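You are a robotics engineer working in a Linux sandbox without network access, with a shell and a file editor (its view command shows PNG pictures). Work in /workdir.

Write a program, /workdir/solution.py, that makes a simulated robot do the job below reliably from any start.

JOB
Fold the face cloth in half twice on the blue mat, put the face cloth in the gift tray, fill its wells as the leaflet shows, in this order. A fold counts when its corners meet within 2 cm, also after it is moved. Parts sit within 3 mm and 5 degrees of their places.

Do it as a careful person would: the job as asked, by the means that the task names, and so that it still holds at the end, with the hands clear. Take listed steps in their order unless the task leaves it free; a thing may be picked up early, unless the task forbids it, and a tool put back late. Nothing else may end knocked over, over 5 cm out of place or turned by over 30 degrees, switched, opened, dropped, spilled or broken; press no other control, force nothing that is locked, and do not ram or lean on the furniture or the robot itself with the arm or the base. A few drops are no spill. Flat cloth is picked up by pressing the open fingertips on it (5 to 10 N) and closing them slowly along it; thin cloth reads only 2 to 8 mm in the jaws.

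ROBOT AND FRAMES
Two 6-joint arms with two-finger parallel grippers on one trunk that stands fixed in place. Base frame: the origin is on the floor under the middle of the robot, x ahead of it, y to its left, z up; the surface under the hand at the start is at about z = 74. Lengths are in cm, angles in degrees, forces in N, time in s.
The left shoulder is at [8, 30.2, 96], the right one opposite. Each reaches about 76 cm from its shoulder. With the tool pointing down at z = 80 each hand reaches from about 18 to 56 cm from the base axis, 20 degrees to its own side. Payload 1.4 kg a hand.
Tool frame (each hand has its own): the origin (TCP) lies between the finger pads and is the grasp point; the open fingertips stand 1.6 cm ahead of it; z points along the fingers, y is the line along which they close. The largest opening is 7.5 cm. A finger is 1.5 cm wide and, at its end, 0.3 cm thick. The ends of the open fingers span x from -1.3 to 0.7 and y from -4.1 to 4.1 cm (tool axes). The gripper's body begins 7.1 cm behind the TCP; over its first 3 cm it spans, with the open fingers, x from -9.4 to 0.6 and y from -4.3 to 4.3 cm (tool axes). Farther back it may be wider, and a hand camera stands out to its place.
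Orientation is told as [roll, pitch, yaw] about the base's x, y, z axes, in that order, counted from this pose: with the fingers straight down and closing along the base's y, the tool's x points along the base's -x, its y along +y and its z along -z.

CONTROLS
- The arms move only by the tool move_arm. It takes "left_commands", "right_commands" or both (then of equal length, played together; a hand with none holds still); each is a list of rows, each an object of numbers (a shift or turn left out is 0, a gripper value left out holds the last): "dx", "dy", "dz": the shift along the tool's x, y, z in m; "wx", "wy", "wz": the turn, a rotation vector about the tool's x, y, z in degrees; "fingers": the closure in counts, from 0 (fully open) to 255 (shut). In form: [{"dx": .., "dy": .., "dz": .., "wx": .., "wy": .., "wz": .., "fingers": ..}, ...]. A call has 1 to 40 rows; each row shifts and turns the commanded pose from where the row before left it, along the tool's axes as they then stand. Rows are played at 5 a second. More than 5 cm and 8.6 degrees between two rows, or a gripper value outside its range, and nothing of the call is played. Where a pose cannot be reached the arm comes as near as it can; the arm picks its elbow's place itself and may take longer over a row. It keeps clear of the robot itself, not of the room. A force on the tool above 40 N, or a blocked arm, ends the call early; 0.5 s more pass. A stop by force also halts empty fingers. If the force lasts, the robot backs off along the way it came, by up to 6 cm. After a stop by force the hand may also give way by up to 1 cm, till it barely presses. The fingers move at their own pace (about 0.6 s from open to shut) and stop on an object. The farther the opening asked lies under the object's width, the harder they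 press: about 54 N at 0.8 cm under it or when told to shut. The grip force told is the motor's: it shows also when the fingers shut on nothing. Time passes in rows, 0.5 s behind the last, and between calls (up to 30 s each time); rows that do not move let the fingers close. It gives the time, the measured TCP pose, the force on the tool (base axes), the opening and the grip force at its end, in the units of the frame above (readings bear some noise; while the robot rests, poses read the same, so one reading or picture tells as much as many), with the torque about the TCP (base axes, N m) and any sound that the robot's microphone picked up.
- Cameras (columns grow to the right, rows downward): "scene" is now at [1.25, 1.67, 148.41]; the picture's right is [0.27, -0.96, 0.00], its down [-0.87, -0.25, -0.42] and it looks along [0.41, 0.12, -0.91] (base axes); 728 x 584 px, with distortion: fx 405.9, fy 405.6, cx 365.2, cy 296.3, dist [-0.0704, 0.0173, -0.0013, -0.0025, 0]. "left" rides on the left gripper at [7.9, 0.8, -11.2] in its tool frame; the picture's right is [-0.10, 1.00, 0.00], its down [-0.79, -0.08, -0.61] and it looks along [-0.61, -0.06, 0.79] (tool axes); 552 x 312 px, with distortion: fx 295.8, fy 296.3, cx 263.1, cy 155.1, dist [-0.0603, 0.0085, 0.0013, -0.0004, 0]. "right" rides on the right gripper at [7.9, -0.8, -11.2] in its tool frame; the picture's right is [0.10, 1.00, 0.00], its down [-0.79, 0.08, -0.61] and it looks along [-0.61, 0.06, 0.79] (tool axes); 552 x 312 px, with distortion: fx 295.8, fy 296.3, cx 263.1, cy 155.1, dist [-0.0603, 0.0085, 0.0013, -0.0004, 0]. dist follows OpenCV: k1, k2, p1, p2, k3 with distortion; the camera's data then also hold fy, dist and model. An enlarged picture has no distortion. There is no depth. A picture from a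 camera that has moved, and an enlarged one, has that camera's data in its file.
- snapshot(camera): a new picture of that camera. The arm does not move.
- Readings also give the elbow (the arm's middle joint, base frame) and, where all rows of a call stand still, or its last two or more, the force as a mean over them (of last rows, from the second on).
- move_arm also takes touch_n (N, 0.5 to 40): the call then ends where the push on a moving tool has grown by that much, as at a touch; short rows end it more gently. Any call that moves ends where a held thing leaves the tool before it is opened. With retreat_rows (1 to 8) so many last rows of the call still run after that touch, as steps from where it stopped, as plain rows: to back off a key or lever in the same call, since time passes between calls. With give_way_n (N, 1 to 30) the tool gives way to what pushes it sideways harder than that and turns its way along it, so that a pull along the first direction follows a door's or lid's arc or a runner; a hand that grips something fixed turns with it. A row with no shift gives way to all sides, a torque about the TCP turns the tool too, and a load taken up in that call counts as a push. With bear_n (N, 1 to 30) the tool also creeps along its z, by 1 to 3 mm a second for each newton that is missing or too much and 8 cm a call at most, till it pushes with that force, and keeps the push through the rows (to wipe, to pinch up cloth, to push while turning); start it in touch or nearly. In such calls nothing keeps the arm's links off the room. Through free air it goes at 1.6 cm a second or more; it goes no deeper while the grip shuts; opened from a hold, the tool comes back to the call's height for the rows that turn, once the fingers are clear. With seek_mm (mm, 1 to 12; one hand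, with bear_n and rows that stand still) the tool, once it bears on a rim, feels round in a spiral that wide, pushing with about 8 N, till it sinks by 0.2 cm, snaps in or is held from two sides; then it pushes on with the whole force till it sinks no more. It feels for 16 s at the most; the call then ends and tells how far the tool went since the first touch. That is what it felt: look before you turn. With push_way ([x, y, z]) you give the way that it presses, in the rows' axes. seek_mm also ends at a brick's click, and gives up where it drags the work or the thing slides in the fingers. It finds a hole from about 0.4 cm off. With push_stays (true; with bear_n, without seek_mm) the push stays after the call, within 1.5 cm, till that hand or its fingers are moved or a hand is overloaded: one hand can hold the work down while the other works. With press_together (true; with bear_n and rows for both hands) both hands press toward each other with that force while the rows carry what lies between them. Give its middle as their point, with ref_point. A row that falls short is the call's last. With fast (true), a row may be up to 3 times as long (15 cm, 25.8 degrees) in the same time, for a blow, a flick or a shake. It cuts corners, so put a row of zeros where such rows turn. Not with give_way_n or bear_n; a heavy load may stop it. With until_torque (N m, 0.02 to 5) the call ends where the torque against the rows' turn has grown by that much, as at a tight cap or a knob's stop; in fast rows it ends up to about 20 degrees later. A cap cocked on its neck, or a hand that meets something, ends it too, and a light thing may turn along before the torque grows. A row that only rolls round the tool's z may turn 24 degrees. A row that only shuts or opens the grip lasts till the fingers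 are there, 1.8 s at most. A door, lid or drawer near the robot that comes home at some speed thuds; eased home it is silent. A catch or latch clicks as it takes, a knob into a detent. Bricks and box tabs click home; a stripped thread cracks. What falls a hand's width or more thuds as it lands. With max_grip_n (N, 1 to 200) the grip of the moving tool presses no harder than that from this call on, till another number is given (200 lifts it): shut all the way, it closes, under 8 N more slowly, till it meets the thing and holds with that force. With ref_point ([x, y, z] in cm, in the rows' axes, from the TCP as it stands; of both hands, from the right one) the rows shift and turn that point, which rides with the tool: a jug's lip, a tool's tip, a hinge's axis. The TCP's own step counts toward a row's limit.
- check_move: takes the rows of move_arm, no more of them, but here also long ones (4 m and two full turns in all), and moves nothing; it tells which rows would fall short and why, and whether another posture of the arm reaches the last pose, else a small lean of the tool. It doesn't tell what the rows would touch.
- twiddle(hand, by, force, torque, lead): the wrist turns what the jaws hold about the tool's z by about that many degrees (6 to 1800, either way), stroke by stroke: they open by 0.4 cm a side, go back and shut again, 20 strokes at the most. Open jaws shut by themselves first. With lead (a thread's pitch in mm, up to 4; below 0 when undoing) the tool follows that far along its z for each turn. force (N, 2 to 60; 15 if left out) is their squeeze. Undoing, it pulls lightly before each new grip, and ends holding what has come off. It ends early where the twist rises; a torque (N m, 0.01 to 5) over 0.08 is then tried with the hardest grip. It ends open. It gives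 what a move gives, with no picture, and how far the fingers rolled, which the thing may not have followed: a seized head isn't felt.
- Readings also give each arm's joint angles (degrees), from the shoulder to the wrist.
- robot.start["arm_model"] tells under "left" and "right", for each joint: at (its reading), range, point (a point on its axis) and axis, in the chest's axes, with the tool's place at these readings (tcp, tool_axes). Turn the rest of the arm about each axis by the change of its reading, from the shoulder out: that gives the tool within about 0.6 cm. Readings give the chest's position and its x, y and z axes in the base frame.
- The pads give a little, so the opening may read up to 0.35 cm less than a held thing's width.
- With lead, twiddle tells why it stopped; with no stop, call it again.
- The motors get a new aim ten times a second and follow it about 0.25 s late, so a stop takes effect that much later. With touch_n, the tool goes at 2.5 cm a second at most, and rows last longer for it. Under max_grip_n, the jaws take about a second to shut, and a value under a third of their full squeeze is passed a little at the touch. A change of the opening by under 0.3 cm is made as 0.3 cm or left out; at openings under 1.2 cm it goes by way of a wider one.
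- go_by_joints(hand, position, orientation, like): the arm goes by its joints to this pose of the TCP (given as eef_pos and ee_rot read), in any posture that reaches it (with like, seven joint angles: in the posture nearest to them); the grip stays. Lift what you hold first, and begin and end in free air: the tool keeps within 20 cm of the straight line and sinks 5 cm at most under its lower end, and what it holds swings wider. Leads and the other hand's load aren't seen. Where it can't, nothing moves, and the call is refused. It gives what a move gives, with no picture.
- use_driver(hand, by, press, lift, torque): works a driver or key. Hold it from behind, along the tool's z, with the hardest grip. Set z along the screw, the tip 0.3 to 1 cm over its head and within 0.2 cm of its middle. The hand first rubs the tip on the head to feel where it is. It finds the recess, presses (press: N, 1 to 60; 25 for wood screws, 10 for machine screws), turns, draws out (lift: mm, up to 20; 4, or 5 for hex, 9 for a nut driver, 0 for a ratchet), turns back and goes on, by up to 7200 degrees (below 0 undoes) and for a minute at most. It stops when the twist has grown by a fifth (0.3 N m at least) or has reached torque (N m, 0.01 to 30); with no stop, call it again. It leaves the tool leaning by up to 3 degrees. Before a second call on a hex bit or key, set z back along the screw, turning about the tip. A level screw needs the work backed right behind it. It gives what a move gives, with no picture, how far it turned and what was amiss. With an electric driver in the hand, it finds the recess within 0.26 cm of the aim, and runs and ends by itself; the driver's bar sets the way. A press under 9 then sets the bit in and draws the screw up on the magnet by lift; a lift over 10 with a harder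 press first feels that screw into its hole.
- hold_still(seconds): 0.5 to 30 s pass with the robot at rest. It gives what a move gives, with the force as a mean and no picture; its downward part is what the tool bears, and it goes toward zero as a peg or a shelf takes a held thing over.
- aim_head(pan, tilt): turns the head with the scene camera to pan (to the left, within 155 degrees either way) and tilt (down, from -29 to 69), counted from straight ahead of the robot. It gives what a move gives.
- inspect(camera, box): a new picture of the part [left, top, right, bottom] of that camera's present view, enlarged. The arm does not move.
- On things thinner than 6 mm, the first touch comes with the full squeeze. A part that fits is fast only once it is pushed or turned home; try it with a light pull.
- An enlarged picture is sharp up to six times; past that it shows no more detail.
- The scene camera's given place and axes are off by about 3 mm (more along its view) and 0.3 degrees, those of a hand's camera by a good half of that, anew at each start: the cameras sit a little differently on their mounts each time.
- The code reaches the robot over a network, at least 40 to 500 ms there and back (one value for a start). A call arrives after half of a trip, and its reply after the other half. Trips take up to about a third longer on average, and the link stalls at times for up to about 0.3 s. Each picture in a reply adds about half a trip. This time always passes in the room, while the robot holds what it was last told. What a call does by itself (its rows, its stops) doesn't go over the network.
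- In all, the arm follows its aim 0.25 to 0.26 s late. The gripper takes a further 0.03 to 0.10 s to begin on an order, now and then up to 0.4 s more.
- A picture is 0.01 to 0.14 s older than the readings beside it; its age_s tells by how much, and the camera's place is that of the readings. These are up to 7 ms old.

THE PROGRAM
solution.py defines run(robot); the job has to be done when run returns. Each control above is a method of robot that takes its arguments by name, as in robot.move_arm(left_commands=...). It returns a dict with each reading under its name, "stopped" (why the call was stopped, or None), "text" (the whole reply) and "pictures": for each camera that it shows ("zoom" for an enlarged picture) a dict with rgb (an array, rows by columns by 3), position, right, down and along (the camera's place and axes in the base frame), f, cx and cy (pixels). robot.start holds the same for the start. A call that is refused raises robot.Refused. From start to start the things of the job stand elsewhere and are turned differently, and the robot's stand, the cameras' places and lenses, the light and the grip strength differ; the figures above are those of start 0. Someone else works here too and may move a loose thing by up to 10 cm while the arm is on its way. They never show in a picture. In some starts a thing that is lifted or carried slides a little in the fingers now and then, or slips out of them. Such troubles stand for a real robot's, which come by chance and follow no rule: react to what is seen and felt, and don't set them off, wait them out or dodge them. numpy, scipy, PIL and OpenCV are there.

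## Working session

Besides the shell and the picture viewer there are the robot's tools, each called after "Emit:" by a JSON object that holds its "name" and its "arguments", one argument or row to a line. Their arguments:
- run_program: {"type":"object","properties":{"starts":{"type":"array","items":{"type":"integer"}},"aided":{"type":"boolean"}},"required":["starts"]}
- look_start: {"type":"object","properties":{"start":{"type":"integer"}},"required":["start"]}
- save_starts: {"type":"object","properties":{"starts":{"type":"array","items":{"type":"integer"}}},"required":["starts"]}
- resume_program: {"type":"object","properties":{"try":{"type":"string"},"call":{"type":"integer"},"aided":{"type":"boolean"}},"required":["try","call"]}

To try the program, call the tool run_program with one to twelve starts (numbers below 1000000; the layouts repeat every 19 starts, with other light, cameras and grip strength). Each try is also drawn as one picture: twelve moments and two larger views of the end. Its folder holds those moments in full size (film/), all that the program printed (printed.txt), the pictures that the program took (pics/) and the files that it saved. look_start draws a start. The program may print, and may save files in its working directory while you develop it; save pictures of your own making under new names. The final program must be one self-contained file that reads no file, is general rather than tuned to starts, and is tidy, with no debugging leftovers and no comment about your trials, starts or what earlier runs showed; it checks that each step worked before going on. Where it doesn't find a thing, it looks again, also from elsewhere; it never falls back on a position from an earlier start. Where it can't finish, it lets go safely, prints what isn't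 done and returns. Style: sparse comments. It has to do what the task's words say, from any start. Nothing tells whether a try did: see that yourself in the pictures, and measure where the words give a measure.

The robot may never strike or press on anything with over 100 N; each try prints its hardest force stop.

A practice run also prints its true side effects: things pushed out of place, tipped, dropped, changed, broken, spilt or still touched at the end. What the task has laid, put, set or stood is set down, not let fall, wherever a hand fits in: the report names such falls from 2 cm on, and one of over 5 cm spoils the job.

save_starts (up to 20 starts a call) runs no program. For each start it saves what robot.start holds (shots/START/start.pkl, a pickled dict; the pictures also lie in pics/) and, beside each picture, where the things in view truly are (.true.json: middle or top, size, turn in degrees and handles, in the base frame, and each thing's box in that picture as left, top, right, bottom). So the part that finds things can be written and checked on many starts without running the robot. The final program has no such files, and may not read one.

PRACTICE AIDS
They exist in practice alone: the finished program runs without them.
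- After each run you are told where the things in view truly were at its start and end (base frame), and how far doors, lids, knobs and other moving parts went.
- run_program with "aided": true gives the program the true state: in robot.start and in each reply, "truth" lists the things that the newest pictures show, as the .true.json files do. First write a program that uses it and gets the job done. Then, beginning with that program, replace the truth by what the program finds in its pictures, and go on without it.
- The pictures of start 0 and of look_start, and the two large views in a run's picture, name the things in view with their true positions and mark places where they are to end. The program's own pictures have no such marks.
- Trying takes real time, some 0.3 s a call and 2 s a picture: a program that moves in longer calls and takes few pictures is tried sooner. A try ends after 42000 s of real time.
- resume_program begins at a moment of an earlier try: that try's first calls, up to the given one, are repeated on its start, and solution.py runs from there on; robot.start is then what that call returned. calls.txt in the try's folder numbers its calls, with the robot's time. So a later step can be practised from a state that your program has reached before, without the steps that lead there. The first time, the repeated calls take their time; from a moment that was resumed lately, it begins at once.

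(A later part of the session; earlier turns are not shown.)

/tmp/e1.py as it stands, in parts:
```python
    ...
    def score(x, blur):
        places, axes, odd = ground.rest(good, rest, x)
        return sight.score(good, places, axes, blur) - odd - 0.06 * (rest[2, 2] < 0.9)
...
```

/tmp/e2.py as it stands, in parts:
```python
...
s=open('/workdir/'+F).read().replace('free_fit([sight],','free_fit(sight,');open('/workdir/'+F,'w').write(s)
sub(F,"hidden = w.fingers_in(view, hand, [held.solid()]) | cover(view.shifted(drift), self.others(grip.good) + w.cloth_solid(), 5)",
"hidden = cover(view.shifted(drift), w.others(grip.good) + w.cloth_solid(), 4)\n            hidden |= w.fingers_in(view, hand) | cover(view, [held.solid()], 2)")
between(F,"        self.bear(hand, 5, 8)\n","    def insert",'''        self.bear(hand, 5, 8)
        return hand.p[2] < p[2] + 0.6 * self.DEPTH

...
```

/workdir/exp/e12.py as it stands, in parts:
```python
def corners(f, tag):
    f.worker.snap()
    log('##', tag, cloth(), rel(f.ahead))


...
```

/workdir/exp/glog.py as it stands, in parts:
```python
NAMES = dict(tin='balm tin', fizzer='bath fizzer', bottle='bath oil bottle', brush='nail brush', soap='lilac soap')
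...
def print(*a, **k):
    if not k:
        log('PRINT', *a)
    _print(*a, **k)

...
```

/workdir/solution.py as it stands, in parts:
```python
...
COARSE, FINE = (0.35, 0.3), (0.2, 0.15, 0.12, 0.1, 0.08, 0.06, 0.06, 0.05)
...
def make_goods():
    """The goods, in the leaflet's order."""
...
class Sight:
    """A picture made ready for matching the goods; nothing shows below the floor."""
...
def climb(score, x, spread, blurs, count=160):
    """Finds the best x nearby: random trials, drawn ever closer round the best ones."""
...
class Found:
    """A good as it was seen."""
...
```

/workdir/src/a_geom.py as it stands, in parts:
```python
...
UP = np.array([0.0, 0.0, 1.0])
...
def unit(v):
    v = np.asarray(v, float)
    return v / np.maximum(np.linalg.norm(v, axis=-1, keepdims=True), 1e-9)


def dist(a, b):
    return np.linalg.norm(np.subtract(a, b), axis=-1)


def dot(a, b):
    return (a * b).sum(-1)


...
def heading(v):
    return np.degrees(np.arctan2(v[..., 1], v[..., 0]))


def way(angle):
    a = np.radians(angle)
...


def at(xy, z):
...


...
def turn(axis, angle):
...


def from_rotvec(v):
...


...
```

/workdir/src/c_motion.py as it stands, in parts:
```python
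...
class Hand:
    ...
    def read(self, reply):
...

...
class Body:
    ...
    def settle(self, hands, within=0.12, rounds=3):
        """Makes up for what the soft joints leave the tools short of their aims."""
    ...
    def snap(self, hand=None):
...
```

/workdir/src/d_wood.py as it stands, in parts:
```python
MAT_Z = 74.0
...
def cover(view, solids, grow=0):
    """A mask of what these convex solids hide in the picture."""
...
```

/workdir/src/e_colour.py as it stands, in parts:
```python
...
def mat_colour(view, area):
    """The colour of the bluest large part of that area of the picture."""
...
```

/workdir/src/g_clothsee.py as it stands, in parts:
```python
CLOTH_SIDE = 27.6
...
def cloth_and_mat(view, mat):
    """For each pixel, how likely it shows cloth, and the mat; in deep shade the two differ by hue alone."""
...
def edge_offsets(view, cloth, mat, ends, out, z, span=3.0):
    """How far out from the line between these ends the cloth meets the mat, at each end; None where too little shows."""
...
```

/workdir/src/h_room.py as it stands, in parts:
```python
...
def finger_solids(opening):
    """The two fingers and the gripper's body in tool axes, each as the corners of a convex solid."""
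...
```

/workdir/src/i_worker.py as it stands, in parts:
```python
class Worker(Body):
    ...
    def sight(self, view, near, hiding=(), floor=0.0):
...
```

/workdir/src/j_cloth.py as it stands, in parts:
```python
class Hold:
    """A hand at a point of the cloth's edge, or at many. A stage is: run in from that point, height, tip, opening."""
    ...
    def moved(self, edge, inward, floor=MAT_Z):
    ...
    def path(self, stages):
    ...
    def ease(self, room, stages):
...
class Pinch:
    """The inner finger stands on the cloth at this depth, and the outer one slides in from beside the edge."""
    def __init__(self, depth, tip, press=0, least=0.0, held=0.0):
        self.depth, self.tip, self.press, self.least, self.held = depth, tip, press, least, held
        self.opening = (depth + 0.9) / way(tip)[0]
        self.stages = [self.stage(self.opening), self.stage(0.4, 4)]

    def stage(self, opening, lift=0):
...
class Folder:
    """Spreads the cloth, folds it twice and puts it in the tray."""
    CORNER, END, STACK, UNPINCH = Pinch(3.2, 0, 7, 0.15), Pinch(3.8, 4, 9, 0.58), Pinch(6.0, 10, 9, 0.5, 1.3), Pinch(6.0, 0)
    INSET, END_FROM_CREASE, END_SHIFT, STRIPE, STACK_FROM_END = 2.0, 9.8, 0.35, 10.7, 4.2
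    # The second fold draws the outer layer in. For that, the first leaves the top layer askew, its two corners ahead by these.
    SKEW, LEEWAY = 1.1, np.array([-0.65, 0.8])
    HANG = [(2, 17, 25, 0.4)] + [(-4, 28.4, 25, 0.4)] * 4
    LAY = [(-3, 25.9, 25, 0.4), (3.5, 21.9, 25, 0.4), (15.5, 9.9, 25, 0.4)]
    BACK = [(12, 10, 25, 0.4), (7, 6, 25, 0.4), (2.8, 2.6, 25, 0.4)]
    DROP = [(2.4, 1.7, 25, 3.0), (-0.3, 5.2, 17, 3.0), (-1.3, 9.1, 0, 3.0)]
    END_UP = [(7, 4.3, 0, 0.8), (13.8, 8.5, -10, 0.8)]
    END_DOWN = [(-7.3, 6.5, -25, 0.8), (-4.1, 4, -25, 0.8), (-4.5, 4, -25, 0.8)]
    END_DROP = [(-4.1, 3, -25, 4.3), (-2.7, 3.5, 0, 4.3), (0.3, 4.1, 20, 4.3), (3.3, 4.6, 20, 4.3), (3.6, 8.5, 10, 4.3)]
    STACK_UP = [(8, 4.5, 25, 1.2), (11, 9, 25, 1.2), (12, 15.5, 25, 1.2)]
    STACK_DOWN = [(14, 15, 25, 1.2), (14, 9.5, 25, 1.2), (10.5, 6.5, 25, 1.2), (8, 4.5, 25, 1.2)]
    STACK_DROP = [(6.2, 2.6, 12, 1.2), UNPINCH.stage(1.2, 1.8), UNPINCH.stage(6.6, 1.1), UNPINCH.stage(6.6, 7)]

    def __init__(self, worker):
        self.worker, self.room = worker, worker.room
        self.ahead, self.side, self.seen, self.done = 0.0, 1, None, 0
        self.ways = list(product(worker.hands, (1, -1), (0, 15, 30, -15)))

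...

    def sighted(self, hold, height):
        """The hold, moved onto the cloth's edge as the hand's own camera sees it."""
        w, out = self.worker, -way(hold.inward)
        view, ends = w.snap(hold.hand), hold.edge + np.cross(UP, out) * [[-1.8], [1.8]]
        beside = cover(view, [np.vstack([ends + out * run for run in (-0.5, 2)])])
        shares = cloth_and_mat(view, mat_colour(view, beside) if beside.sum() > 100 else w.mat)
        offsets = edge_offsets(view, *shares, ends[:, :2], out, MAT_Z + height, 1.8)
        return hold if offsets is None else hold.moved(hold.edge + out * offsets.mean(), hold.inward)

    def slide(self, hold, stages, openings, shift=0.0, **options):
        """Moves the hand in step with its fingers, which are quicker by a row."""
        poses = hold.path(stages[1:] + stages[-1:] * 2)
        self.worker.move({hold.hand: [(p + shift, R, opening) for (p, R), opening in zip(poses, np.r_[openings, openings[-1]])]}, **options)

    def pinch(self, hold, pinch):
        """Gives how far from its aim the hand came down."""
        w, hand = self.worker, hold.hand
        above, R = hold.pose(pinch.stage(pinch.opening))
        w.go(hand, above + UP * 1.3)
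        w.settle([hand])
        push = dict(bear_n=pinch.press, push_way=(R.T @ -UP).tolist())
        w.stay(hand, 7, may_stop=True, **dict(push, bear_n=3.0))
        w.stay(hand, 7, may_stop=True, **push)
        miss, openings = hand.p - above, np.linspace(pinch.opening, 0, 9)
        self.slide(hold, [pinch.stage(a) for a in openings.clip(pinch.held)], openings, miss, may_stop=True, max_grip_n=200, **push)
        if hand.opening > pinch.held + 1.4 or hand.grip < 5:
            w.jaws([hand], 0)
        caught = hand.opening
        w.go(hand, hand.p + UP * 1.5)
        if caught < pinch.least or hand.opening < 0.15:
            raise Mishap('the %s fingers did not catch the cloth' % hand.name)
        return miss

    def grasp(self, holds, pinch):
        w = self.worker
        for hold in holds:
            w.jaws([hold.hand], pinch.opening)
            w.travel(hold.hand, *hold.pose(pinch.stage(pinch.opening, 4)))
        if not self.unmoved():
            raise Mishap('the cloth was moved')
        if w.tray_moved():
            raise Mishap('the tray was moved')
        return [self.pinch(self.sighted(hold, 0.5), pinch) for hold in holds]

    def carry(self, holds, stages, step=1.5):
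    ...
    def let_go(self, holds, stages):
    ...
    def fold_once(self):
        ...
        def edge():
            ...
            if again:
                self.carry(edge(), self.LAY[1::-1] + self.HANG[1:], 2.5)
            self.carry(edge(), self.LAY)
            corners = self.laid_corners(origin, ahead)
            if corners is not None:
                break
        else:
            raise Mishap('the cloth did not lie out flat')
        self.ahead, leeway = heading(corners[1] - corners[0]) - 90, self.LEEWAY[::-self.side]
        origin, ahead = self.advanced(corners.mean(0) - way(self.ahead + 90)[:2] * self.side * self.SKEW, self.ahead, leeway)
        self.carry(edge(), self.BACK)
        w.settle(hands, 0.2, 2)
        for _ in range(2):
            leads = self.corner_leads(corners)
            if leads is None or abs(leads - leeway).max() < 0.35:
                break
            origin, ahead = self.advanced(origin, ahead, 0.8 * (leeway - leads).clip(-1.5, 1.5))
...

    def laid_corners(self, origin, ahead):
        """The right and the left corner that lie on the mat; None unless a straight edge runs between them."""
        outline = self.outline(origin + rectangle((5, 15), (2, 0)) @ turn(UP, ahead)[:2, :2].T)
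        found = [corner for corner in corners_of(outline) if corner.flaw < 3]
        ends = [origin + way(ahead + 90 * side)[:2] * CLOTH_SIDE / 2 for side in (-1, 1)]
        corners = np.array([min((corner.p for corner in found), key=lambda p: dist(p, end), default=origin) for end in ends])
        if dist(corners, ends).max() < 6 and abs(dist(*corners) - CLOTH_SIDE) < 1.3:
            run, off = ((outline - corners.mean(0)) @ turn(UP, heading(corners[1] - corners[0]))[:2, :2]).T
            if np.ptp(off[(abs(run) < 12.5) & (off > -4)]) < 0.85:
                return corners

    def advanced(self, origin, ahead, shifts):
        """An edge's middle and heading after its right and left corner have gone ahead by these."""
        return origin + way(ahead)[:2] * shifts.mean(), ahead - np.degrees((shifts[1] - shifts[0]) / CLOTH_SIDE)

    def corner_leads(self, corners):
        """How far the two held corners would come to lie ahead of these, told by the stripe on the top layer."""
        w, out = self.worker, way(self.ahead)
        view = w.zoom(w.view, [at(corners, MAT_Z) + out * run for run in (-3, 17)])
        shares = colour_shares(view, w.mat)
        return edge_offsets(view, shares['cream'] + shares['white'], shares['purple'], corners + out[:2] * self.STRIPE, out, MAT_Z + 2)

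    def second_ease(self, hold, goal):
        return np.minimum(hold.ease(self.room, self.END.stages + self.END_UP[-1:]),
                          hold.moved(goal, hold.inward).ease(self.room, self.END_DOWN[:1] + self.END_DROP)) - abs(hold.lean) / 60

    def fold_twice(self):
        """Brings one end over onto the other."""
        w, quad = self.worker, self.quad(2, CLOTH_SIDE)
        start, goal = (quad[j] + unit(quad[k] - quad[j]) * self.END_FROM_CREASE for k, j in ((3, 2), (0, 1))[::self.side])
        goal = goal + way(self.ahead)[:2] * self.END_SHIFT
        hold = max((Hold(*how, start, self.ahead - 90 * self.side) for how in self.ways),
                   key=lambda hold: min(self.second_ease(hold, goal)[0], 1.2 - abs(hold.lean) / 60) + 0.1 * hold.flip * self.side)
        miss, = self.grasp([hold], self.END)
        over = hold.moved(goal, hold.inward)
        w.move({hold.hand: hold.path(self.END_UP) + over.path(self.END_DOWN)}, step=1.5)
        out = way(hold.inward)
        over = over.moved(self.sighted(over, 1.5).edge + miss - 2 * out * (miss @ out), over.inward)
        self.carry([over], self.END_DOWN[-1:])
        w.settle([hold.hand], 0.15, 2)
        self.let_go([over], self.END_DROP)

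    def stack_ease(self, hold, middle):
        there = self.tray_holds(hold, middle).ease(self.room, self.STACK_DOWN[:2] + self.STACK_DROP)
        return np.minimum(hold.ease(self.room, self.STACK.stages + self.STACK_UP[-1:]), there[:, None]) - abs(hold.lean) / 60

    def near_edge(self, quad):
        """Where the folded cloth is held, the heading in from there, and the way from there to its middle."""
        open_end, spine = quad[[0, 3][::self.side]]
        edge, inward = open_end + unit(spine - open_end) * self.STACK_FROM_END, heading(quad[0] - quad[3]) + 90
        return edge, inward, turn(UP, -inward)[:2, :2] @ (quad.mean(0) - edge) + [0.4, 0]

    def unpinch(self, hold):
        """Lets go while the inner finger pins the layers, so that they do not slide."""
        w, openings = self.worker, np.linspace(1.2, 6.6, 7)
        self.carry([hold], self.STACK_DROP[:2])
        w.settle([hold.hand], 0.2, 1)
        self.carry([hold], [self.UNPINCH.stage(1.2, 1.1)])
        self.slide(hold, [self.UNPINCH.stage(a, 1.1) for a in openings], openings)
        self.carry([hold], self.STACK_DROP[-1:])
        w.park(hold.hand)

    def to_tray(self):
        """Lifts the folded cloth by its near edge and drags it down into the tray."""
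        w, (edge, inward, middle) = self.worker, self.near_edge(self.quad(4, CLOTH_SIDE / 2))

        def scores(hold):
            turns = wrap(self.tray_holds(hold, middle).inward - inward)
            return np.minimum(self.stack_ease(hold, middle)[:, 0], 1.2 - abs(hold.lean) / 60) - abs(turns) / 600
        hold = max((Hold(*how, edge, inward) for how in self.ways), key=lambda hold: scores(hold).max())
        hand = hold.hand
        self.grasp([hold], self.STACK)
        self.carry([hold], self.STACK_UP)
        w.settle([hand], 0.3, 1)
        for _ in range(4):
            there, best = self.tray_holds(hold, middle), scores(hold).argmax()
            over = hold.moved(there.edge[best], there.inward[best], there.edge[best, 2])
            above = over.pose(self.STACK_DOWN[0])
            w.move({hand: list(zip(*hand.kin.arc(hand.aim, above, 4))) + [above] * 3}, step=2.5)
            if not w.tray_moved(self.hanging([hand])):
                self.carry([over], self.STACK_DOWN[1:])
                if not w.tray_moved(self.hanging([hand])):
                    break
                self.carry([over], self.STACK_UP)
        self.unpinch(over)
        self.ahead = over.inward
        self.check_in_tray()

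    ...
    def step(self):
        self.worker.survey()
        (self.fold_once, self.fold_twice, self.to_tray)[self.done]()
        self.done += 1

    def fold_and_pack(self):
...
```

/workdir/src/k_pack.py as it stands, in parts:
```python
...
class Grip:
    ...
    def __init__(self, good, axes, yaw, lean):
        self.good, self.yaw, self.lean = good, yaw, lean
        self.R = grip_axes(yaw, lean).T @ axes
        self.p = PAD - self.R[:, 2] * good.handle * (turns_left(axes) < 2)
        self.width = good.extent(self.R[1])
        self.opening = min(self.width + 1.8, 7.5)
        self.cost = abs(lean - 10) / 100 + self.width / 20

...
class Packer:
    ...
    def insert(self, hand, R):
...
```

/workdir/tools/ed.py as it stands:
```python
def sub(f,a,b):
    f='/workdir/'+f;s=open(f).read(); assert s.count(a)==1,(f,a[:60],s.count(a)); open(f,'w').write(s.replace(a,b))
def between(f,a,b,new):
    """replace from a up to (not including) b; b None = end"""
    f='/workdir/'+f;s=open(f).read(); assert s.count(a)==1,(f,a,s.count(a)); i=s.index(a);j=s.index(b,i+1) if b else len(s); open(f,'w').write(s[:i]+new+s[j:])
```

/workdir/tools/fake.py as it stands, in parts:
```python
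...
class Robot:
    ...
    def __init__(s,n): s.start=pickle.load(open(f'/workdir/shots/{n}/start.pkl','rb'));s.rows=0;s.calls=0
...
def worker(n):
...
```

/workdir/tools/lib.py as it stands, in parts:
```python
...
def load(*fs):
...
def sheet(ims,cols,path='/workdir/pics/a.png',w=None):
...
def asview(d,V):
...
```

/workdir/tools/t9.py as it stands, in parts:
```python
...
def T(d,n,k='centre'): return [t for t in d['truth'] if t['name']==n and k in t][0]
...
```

View /workdir/pics/a.png

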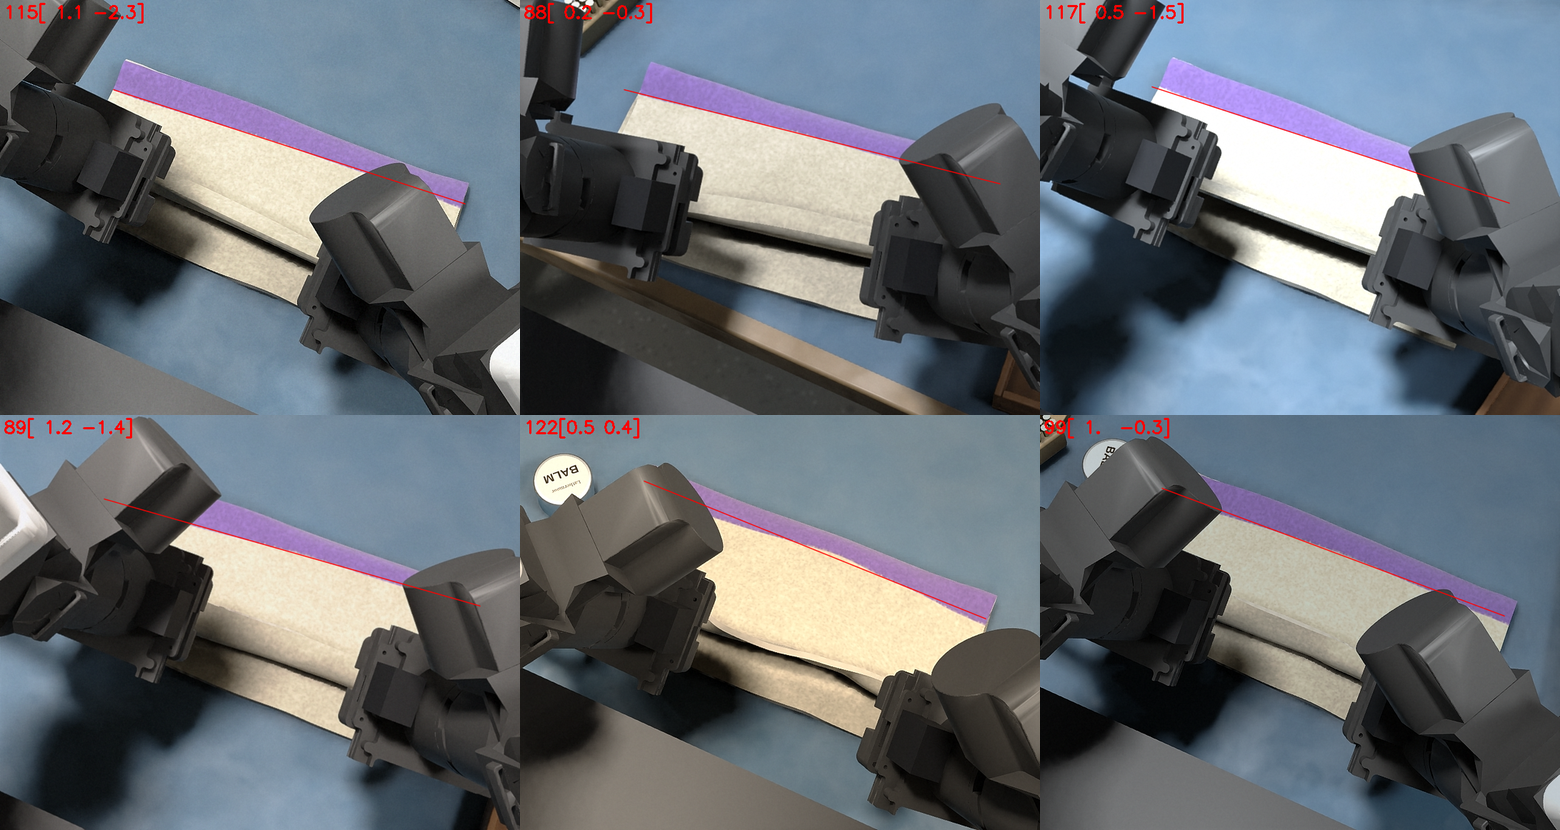

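```bash
cd /workdir && python3 - <<'EOF'
exec(open('tools/ed.py').read())
F='src/j_cloth.py'
sub(F,"""Pinch(3.8, 4, 9, 0.58), Pinch(6.0, 10, 9, 0.5, 1.3), Pinch(6.0, 0)
    INSET, END_FROM_CREASE, END_SHIFT, STRIPE, STACK_FROM_END = 2.0, 9.8, 0.35, 10.7, 4.2
    # The second fold draws the outer layer in. For that, the first leaves the top layer askew, its two corners ahead by these.
    SKEW, LEEWAY = 1.1, np.array([-0.65, 0.8])
""","""Pinch(3.9, 4, 9, 0.58), Pinch(6.6, 10, 9, 0.5, 1.3), Pinch(6.3, 0)
    INSET, END_FROM_EDGE, END_SHIFT, STACK_FROM_END = 2.0, 4.3, 0.7, 4.2
    STRIPE, FOLDED_LENGTH = 10.7, 14.95
    # The second fold draws the outer layer in. For that, the first leaves the top layer askew, its two corners ahead by these.
    LEEWAY = np.array([-0.4, 1.0])
""")
sub(F,"self.opening = (depth + 0.9) / way(tip)[0]","self.opening = min((depth + 0.9) / way(tip)[0], 7.5)")
sub(F,"""    END_UP = [(7, 4.3, 0, 0.8), (13.8, 8.5, -10, 0.8)]
    END_DOWN = [(-7.3""","""    END_UP = [(7, 4.3, 0, 0.8)]
    END_DOWN = [(-13.8, 8.5, -10, 0.8), (-7.3""")
sub(F,"""        self.ahead, self.side, self.seen, self.done = 0.0, 1, None, 0
""","""        self.ahead, self.side, self.seen, self.laid = 0.0, 1, None, None
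        self.done, self.tried = 0, []
""")
between(F,"        self.ahead, leeway = heading(corners[1]","    def laid_corners",'''        self.laid, self.ahead, leeway = corners, heading(corners[1] - corners[0]) - 90, self.LEEWAY[::-self.side]
        origin, ahead = self.advanced(corners.mean(0), self.ahead, leeway)
        for enough in (0.4, 0.55, np.inf):
            self.carry(edge(), self.BACK)
            w.settle(hands, 0.2, 2)
            leads = self.corner_leads(corners)
            if leads is None or abs(leads - leeway).max() < enough:
                break
            self.carry(edge(), self.BACK[1::-1])
            origin, ahead = self.advanced(origin, ahead, 0.8 * (leeway - leads).clip(-2, 2))
        self.let_go(edge(), self.DROP)

''')
between(F,"    def advanced(","    def corner_leads",'''    def advanced(self, origin, ahead, shifts):
        """An edge's middle and heading after its right and left corner have gone ahead by these; the turned crease takes it aside."""
        skew = shifts[1] - shifts[0]
        return origin + (way(ahead) * shifts.mean() + way(ahead + 90) * 0.6 * skew)[:2], ahead - np.degrees(skew / CLOTH_SIDE)

''')
between(F,"    def second_ease(","    def stack_ease",'''    def second_ease(self, hold, goal):
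        return np.minimum(hold.ease(self.room, self.END.stages),
                          hold.moved(goal, hold.inward).ease(self.room, self.END_DOWN[:2] + self.END_DROP)) - abs(hold.lean) / 60

    def choose(self, edge, inward, score):
        """The best hold at this point of an edge; one that has failed before counts for less."""
        how = max(self.ways, key=lambda how: score(Hold(*how, edge, inward)) - 0.3 * self.tried.count(how))
        self.tried.append(how)
        return Hold(*how, edge, inward)

    def shortfall(self, hold, corner):
        """How far the held end would come to lie short of the other, told by the length from that to the crease."""
        w, out = self.worker, way(hold.inward)
        view, ends = w.snap(hold.hand), at(corner, MAT_Z) + way(self.ahead) * [[0.5], [11]]
        end = self.edge_seen(view, ends, out, 1.2, 2.0)
        crease = self.edge_seen(view, ends - out * self.FOLDED_LENGTH, -out, 1.6, 3.0)
        return 0.0 if crease is None else 1.6 * (crease[0] + (-0.2 if end is None else end[0]))

    def fold_twice(self):
        """Brings one end over onto the other, and lays it anew if the crease lies wrong."""
        w, quad = self.worker, self.quad(2, CLOTH_SIDE)
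        near, out = quad[[0, 3]], way(self.ahead)[:2]
        if dist(near, self.laid).max() < 2.5:
            near = near + np.outer((self.laid - near) @ out, out)
        ends = near + unit(quad[[1, 2]] - quad[[0, 3]]) * self.END_FROM_EDGE
        start, goal = ends[::-self.side] + [0 * out, out * self.END_SHIFT]
        hold = self.choose(start, self.ahead - 90 * self.side, lambda hold: min(self.second_ease(hold, goal)[0], 1.2 - abs(hold.lean) / 60)
                           + 0.1 * hold.flip * self.side)
        self.grasp([hold], self.END)
        self.carry([hold], self.END_UP)
        over = hold.moved(goal, hold.inward)
        for enough in (0.35, 0.5, np.inf):
            self.carry([over], self.END_DOWN)
            w.settle([hold.hand], 0.15, 2)
            short = self.shortfall(over, near[::self.side][0])
            if abs(short) < enough:
                break
            self.carry([over], self.END_DOWN[1::-1])
            over = over.moved(over.edge + way(over.inward) * np.clip(short, -2, 2), over.inward)
        self.let_go([over], self.END_DROP)

''')
between(F,"    def sighted(","    def slide(",'''    def edge_seen(self, view, ends, out, height, span):
        """How far out from these two points the cloth's edge is in a hand's picture, or None."""
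        beside = cover(view, [np.vstack([ends + out * run for run in (span - 2.3, span + 1)])])
        shares = cloth_and_mat(view, mat_colour(view, beside) if beside.sum() > 100 else self.worker.mat)
        return edge_offsets(view, *shares, ends[:, :2], out, MAT_Z + height, span)

    def sighted(self, hold, height):
        """The hold, moved onto the cloth's edge as the hand's own camera sees it."""
        out = -way(hold.inward)
        offsets = self.edge_seen(self.worker.snap(hold.hand), hold.edge + np.cross(UP, out) * [[-1.8], [1.8]], out, height, 1.8)
        return hold if offsets is None else hold.moved(hold.edge + out * offsets.mean(), hold.inward)

''')
sub(F,'''        """Gives how far from its aim the hand came down."""
''','')
sub(F,"""hand.name)
        return miss
""","""hand.name)
""")
sub(F,"""        return [self.pinch(self.sighted(hold, 0.5), pinch) for hold in holds]
""","""        for hold in holds:
            self.pinch(self.sighted(hold, pinch.height), pinch)
""")
sub(F,"""        self.opening = min(""","""        self.height = 0.5 + held / 2
        self.opening = min(""")
sub(F,"""        hold = max((Hold(*how, edge, inward) for how in self.ways), key=lambda hold: scores(hold).max())
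""","""        hold = self.choose(edge, inward, lambda hold: scores(hold).max())
""")
sub(F,"""        self.done += 1
""","""        self.done, self.tried = self.done + 1, []
""")
EOF
grep -n "6\.6\|UNPINCH" src/j_cloth.py
```

```text
47:    CORNER, END, STACK, UNPINCH = Pinch(3.2, 0, 7, 0.15), Pinch(3.9, 4, 9, 0.58), Pinch(6.6, 10, 9, 0.5, 1.3), Pinch(6.3, 0)
61:    STACK_DROP = [(6.2, 2.6, 12, 1.2), UNPINCH.stage(1.2, 1.8), UNPINCH.stage(6.6, 1.1), UNPINCH.stage(6.6, 7)]
388:        w, openings = self.worker, np.linspace(1.2, 6.6, 7)
391:        self.carry([hold], [self.UNPINCH.stage(1.2, 1.1)])
392:        self.slide(hold, [self.UNPINCH.stage(a, 1.1) for a in openings], openings)
```

```bash
cd /workdir && python3 - <<'EOF'
exec(open('tools/ed.py').read())
F='src/j_cloth.py'
sub(F,"Pinch(3.9, 4, 9, 0.58), Pinch(6.6, 10, 9, 0.5, 1.3), Pinch(6.3, 0)","Pinch(4.0, 4, 9, 0.58), Pinch(6.6, 10, 9, 0.5, 1.3), Pinch(6.6, 0)")
between(F,"    END_DOWN = [","    def __init__(self, worker)","""    END_DOWN = [(-13.8, 8.5, -10, 0.8), (-7.4, 6.5, -25, 0.8), (-4.2, 4, -25, 0.8), (-4.6, 4, -25, 0.8)]
    END_DROP = [(-4.2, 3, -25, 4.3), (-2.8, 3.5, 0, 4.3), (0.3, 4.1, 20, 4.3), (3.3, 4.6, 20, 4.3), (3.6, 8.5, 10, 4.3)]
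    STACK_UP = [(8.5, 4.5, 25, 1.2), (11.3, 9, 25, 1.2), (12, 15.2, 25, 1.2)]
    STACK_DOWN = [(14, 14.7, 25, 1.2), (14, 9.2, 25, 1.2), (11, 6.5, 25, 1.2), (8.6, 4.5, 25, 1.2)]
    STACK_DROP = [(6.8, 2.6, 12, 1.2), UNPINCH.stage(1.2, 1.8), UNPINCH.stage(7.2, 1.1), UNPINCH.stage(7.2, 7)]

""")
sub(F,"np.linspace(1.2, 6.6, 7)","np.linspace(1.2, 7.2, 7)")
EOF
cat > tools/t58.py <<'EOF'
"""held-good fit variants against the truth"""
import sys; sys.path.insert(0,'tools')
exec(open('/workdir/tools/fake.py').read())
def fit(sight,found,axes,spread,blurs,pull):
    def poses(x):
        x=x*spread
        return found.p+x[:,:3]@axes.T,from_rotvec(x[:,3:]@axes.T)@found.R
    def score(x,blur): return sight.score(found.good,*poses(x),blur)-0.01*(np.sqrt(1+dot(x,x))-1)-pull*dot(x[:,:2],x[:,:2])
    x,value=climb(score,np.zeros(6),np.ones(6),blurs)
    return Found(found.good,*(a[0] for a in poses(x[None])),value)
G={g.name:g for g in make_goods()};out={}
for r in sys.argv[1:]:
    last=None
    for f in sorted(glob.glob(r+'/g*_feel.pkl')+glob.glob(r+'/g*_pick.pkl')):
        if 'pick' in f: last=None;continue
        d=pickle.load(open(f,'rb'));t=d['truth'][NAMES[d['name']]];tr=d['truth']['gift tray'];c=np.array(t['centre'])+at(d['tray'][:2]-np.array(tr['centre'][:2]),0)
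        v=asview(d['view'],View);p,R=d['p'],d['R'];S=Sight(v,d['mat'],d['before'][0],cover(v,[s@R.T+p for s in finger_solids(d['o'])],4))
        A=turn(UP,heading(-R[:,0]));ray=unit(c-v.pos)
        if last is None: last={k:(R.T@(d['before'][0]-p),R.T@d['before'][1]) for k in ('none','old','new','new2')}
        row=[]
        for k,(ax,sp,pull) in dict(none=(0,0,0),old=(R,[.15,.08,.25,.2,.4,.3],0),new=(A,[.15,.1,.3,.3,.6,.3],.02),new2=(A,[.15,.1,.25,.3,.6,.3],.04)).items():
            b=Found(G[d['name']],p+R@last[k][0],R@last[k][1]);s=b if k=='none' else fit(S,b,ax,np.array(sp),FINE,pull)
            last[k]=R.T@(s.p-p),R.T@s.R;e=10*(s.p-c)@A;out.setdefault((d['name'],k),[]).append(e);row.append('%s%s'%(k,e.round().astype(int)))
        if max(abs(out[d['name'],k][-1]).max() for k in last)>5.5: print(r[5:],f[-13:-9],d['name'],*row,'tilt',t['tilt'])
for k,e in sorted(out.items()): e=np.array(e);print(k,len(e),'median',np.median(e,0),'mad',1.48*np.median(abs(e-np.median(e,0)),0),'sd',e.std(0))
EOF
time python3 tools/t58.py data/r026_* data/r029_*
```

```text
r026_57 g005 tin none[-6 -3  3] old[ 1 -3  0] new[-3 -3  2] new2[-4 -3  2] tilt 2
r026_57 g027 brush none[0 0 2] old[ 2  0 -7] new[ 1  0 -6] new2[ 0  0 -5] tilt 3
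r026_59 g014 fizzer none[-8 -1 -1] old[-2 -1 -1] new[-5 -1  0] new2[-6 -1  0] tilt 23
r026_59 g028 fizzer none[ 5 -1 -7] old[ 4  1 -7] new[ 4 -2 -6] new2[ 4 -2 -6] tilt 91
r026_59 g030 fizzer none[ 4 -2 -9] old[ 3  0 -8] new[ 3 -2 -6] new2[ 3 -2 -7] tilt 91
r026_59 g032 fizzer none[ 7  1 -8] old[2 0 2] new[ 5  0 -3] new2[ 6  0 -4] tilt 102
r026_59 g041 fizzer none[ 3  0 -6] old[-1  0 -1] new[ 1 -1 -3] new2[ 2 -1 -3] tilt 90
r026_59 g053 brush none[ 0 -1  1] old[-2  2  6] new[0 0 4] new2[0 0 4] tilt 1
r026_59 g055 brush none[0 0 2] old[-1  2  7] new[0 1 5] new2[0 1 5] tilt 1
r026_59 g057 brush none[-6  0 -1] old[-5  2  5] new[-5  1  3] new2[-5  1  4] tilt 11
r026_60 g024 bottle none[2 0 0] old[ 6  0 -5] new[ 4  0 -3] new2[ 3  0 -2] tilt 1
r026_61 g010 fizzer none[-7  2  1] old[-10   3   8] new[-7  2  2] new2[-7  3  6] tilt 2
r026_62 g003 tin none[-6 -2  1] old[-2 -2  1] new[-5 -2  2] new2[-5 -1  3] tilt 3
r026_62 g005 tin none[-6 -3  3] old[-1 -3  1] new[-4 -3  3] new2[-4 -3  3] tilt 3
r029_89 g008 tin none[ 3  3 -6] old[ 3  3 -4] new[ 3  3 -4] new2[ 3  3 -4] tilt 1
r029_90 g006 tin none[ 6  1 -5] old[ 3  1 -3] new[ 4  1 -5] new2[ 4  1 -5] tilt 1
r029_90 g035 brush none[ 3  0 -5] old[ 3  1 -7] new[ 3  0 -6] new2[ 3  0 -5] tilt 1
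r029_90 g037 brush none[ 1  0 -6] old[ 2  2 -7] new[ 1  1 -6] new2[ 1  1 -6] tilt 2
r029_97 g024 brush none[1 0 1] old[ 5  0 -6] new[1 0 3] new2[1 0 3] tilt 1
r029_97 g026 brush none[0 0 0] old[ 5 -1 -7] new[0 0 2] new2[0 0 3] tilt 1
r029_97 g044 brush none[ 1  0 -3] old[ 4  1 -6] new[ 3  1 -5] new2[ 3  1 -3] tilt 2
r029_99 g011 fizzer none[-6  2  0] old[-7  3 -2] new[-6  2 -3] new2[-6  2 -3] tilt 1
r029_99 g038 soap none[-3 -1 12] old[-3 -1  5] new[-3 -1  5] new2[-3 -1  5] tilt 8
r029_99 g040 soap none[-3 -1 13] old[-5  0  8] new[-4  0  7] new2[-4  0  7] tilt 8
r029_99 g042 soap none[-3  0 11] old[1 0 0] new[-2  1  1] new2[-3  1  1] tilt 9
('bottle', 'new') 26 median [ 1.3  0.3 -0.9] mad [1.2 1.4 1.1] sd [1.4 1.3 1.2]
('bottle', 'new2') 26 median [ 1.3  0.3 -1. ] mad [1.8 1.5 1.5] sd [1.6 1.3 1.3]
('bottle', 'none') 26 median [ 1.  -0.  -0.5] mad [1.8 1.2 1.7] sd [2.  1.4 1.8]
('bottle', 'old') 26 median [ 1.5  0.3 -0.7] mad [0.8 1.4 1. ] sd [1.3 1.3 1.3]
('brush', 'new') 33 median [ 1.7  0.5 -0.5] mad [1.5 0.5 2. ] sd [2.  1.1 2.6]
('brush', 'new2') 33 median [ 2.1  0.5 -0.9] mad [1.5 0.7 1.6] sd [2.2 1.2 2.6]
('brush', 'none') 33 median [ 1.5 -0.  -1.4] mad [2.6 0.8 2.9] sd [2.7 1.3 2.4]
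('brush', 'old') 33 median [1.5 0.5 0.1] mad [1.1 1.1 4.1] sd [2.1 1.3 3.8]
('fizzer', 'new') 38 median [ 2.  -0.2 -0.6] mad [2.  1.2 1.7] sd [2.9 1.5 2.1]
('fizzer', 'new2') 38 median [ 2.  -0.1 -0.6] mad [2.3 1.  1.9] sd [3.1 1.5 2.5]
('fizzer', 'none') 38 median [ 1.8 -0.1 -1.5] mad [3.1 1.4 1.5] sd [3.4 1.4 2.7]
('fizzer', 'old') 38 median [ 1.7  0.  -0.9] mad [2.  1.1 1.7] sd [3.  1.4 2.7]
('soap', 'new') 23 median [ 0.3 -0.1  0.6] mad [1.7 0.8 1.8] sd [1.8 1.1 2.3]
('soap', 'new2') 23 median [ 0.3 -0.2  0.5] mad [1.6 0.8 1.9] sd [1.8 1.1 2.3]
('soap', 'none') 23 median [ 0.2 -0.4  0.5] mad [2.  1.5 1.3] sd [2.1 1.4 4. ]
('soap', 'old') 23 median [0.2 0.1 0.5] mad [1.6 0.8 1.8] sd [1.8 1.1 2.1]
('tin', 'new') 27 median [ 1.2 -0.4  0.5] mad [3.6 1.6 2.5] sd [2.8 1.5 2.7]
('tin', 'new2') 27 median [ 1.  -0.4  0.9] mad [3.9 1.6 2.2] sd [3.1 1.6 2.9]
('tin', 'none') 27 median [ 0.1 -0.6  0.9] mad [4.4 1.6 2.5] sd [3.7 1.8 3.1]
('tin', 'old') 27 median [ 2.6 -0.5 -0.1] mad [1.9 1.3 3.1] sd [2.  1.5 2.2]
real	1m53.660s
user	1m53.369s
sys	0m0.336s
```

```bash
cd /workdir && grep -n "brush" data/r029_90/log.txt | head -3; awk '/PLAN brush/{p=1} p' data/r029_90/log.txt | sed 's#/ *[0-9]* # #' | grep -v wood | cut -c1-150 | head -75 | tail -48; python3 - <<'EOF'
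import sys; sys.path.insert(0,'tools')
from lib import *
fs=[glob.glob(f'/workdir/data/r029_90/g0{n}_*.png')[0] for n in (33,34,35,37,39)]+[glob.glob('/workdir/data/r029_97/g024*.png')[0]]
print(fs);sheet([Image.open(f).convert('RGB') for f in fs],3,w=520)
EOF
```

```text
21:  56/ 107 == ready (3, array([-0.3,  0.1,  0. , -0.9, -1.1,  1.8])) (3, array([ 0.1,  0.3, -0. ,  1.1,  0.3, -0.6])) fizzer 1.30 tin 1.22 bottle 1.20 soap 1.16 brush 1.15
312: 477/1593 PLAN brush [26.4 37.8 76.2] tilt 8 s1.20 [25.9 37.6 76.3] t9 y70.0 -> left yaw 70 lean 10 w2.6 fit 1.0 [32.5  9.  75.8]
332: 511/1671 PLAN brush [32.6  9.1 75.6] tilt 0 s1.11 [31.9  9.  75.7] t0 y60.0 -> right yaw 61 lean 10 w2.6 fit 1.0 None
 529    2r  r[32.   9.5 76.7] e[ 0  0 -1] Fz1 o4.32 [31.9  9.  75.7] t0 y60.0
 530    1r max_grip_n  r[32.   9.4 76.6] e[ 1 -1 -2] Fz2 o2.53 [32.   9.  75.8] t0 y60.0
 531    1r  r[32.   9.4 79.7] e[ 0  0 -5] Fz-3 o2.53 [32.   9.  78.7] t0 y60.0
 532    1r  r[32.1  9.4 80.2] e[1 0 0] Fz-2 o2.53 [32.   9.  79.3] t0 y60.0
 536    14r  r[ 42.6 -23.6  81.7] e[-2  0  5] Fz-1 o2.53 [ 42.  -23.5  81.2] t1 y90.0 WELL[-2 -2]
 536     feel d[-1  1  1] r[0 1 0] s1.21 [ 42.  -23.5  81.2] t1 y90.0 WELL[-2 -2]
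 536     tray x[-0.2  0.5 -0.   0.1 -0.  -0. ] sd[1.5 3.4 0.9 1.1 0.4 0.6]
 536     well d[  4   0 -42] r[ 1 -2  0] s0.00 [ 42.  -23.5  81.2] t1 y90.0 WELL[-2 -2]
 538    5r  r[ 43.  -23.7  80.3] e[1 0 3] Fz1 o2.53 [ 42.5 -23.4  79.9] t2 y91.0 WELL[ 3 -1]
 538     feel d[0 0 0] r[0 1 0] s1.19 [ 42.5 -23.4  79.9] t2 y91.0 WELL[ 3 -1]
 538     tray x[ 0.  -0.2  0.3  0.   0.2  0.1] sd[1.1 1.9 0.8 0.6 0.2 0.4]
 538     well d[ -1  -2 -29] r[ 0 -1  1] s0.00 [ 42.5 -23.4  79.9] t2 y91.0 WELL[ 3 -1]
 541    4r  r[ 42.9 -23.8  79. ] e[0 0 0] Fz1 o2.53 [ 42.4 -23.5  78.7] t3 y90.0 WELL[ 2 -2]
 541 > try_well
 541     AIM brush right lean 10 w 2.6 [-2. -2.]
 543    8r bear_n  r[ 42.9 -23.8  77.9] e[0 0 0] Fz7 o2.51 [ 42.4 -23.6  77.6] t2 y90.0 WELL[ 2 -3]
 543 < try_well True
 545    1r  r[ 43.  -23.8  78. ] e[0 0 1] Fz0 o3.41 [ 42.3 -23.4  76.8] t10 y91.0 WELL[ 0 -1]
 546    4r  r[ 42.8 -24.4  83.4] e[-1  0 -6] Fz-3 o3.41 [ 42.3 -23.4  76.8] t10 y91.0 WELL[ 0 -1]
 551    18r  r[ 26. -44.  98.] e[ 3 -2  0] Fz-0 o3.41 [ 42.3 -23.4  76.8] t10 y91.0 WELL[ 0 -1]
 551     seat brush in 1.08 free 1.29 d[ 4 -6 -3] t13 [ 42.3 -23.4  76.8] t10 y91.0 WELL[ 0 -1]
 551 PRINT Trying again, as the brush does not sit in its well.
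 551 > back_off
 551 PLAN brush [ 39.1 -12.3  79.1] tilt 161 s1.09 [ 42.3 -23.4  76.8] t10 y91.0 WELL[ 0 -1] -> left yaw 267 lean 40 w2.6 fit 0.8 [32.5  9.  77.6]
 569    1r  l[-1.2 62.2 98.9] e[0 0 0] Fz-0 o4.40 [ 42.3 -23.4  76.8] t10 y91.0 WELL[ 0 -1]
 576    32r  l[41.2 -7.3 84.2] e[2 0 7] Fz0 o4.40 [ 42.3 -23.4  76.8] t10 y91.0 WELL[ 0 -1]
 576     pick d[ 2 23  1] r[-13   2  -5] s0.72 [ 42.3 -23.4  76.8] t10 y91.0 WELL[ 0 -1]
 576 PRINT Trying again, as the brush is not where it was.
 576 > back_off
 578    1r  l[41.2 -7.3 84.2] e[0 0 0] Fz0 o5.90 [ 42.3 -23.4  76.8] t10 y91.0 WELL[ 0 -1]
 580    3r  l[42.  -5.1 89.3] e[-1  0 -4] Fz-2 o5.90 [ 42.3 -23.4  76.8] t10 y91.0 WELL[ 0 -1]
 586    31r  l[-0.8 62.5 98.2] e[ 0  2 -8] Fz-2 o5.90 [ 42.3 -23.4  76.8] t10 y91.0 WELL[ 0 -1]
 586 PLAN brush [40.7 36.5 77.1] tilt 151 s0.89 [ 42.3 -23.4  76.8] t10 y91.0 WELL[ 0 -1] -> left yaw 347 lean 40 w2.6 fit 0.8 [32.5  9.  77.6]
 626    1r  l[-0.9 62.4 98.3] e[ 0  2 -7] Fz-1 o4.40 [ 42.3 -23.4  76.8] t10 y91.0 WELL[ 0 -1]
 630    19r  l[36.2 34.6 82.1] e[ 0 -3 -1] Fz2 o4.40 [ 42.3 -23.4  76.8] t10 y91.0 WELL[ 0 -1]
 630     pick d[-50  20   0] r[ 6 -3 -1] s0.92 [ 42.3 -23.4  76.8] t10 y91.0 WELL[ 0 -1]
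 630 PRINT Trying again, as the brush is not where it was.
 630 > back_off
 632    1r  l[36.2 34.7 82. ] e[-1  0 -1] Fz0 o5.90 [ 42.3 -23.4  76.8] t10 y91.0 WELL[ 0 -1]
 633    3r  l[34.2 33.9 87.7] e[0 0 0] Fz-2 o5.90 [ 42.3 -23.4  76.8] t10 y91.0 WELL[ 0 -1]
 639    24r  l[-1.1 62.3 99.1] e[-3  0  1] Fz-2 o5.90 [ 42.3 -23.4  76.8] t10 y91.0 WELL[ 0 -1]
 639 PRINT Trying again, as the brush is out of reach.
 639 > back_off
 639 PLAN brush [21.4 44.7 76.6] tilt 180 s0.90 [ 42.3 -23.4  76.8] t10 y91.0 WELL[ 0 -1] -> left yaw 74 lean -20 w2.6 fit 1.0 [32.5  9.  75.8]
 662    1r  l[-1.  62.4 99.1] e[1 1 0] Fz-1 o4.40 [ 42.3 -23.4  76.8] t10 y91.0 WELL[ 0 -1]
 665    12r  l[21.8 46.7 83.5] e[-2  0  3] Fz1 o4.40 [ 42.3 -23.4  76.8] t10 y91.0 WELL[ 0 -1]
 665     pick d[2 9 0] r[-1  0  0] s0.87 [ 42.3 -23.4  76.8] t10 y91.0 WELL[ 0 -1]
 667    2r  l[21.8 46.7 81. ] e[-2 -1  1] Fz2 o4.40 [ 42.3 -23.4  76.8] t10 y91.0 WELL[ 0 -1]Traceback (most recent call last):
  File "<stdin>", line 3, in <module>
IndexError: list index out of range
```

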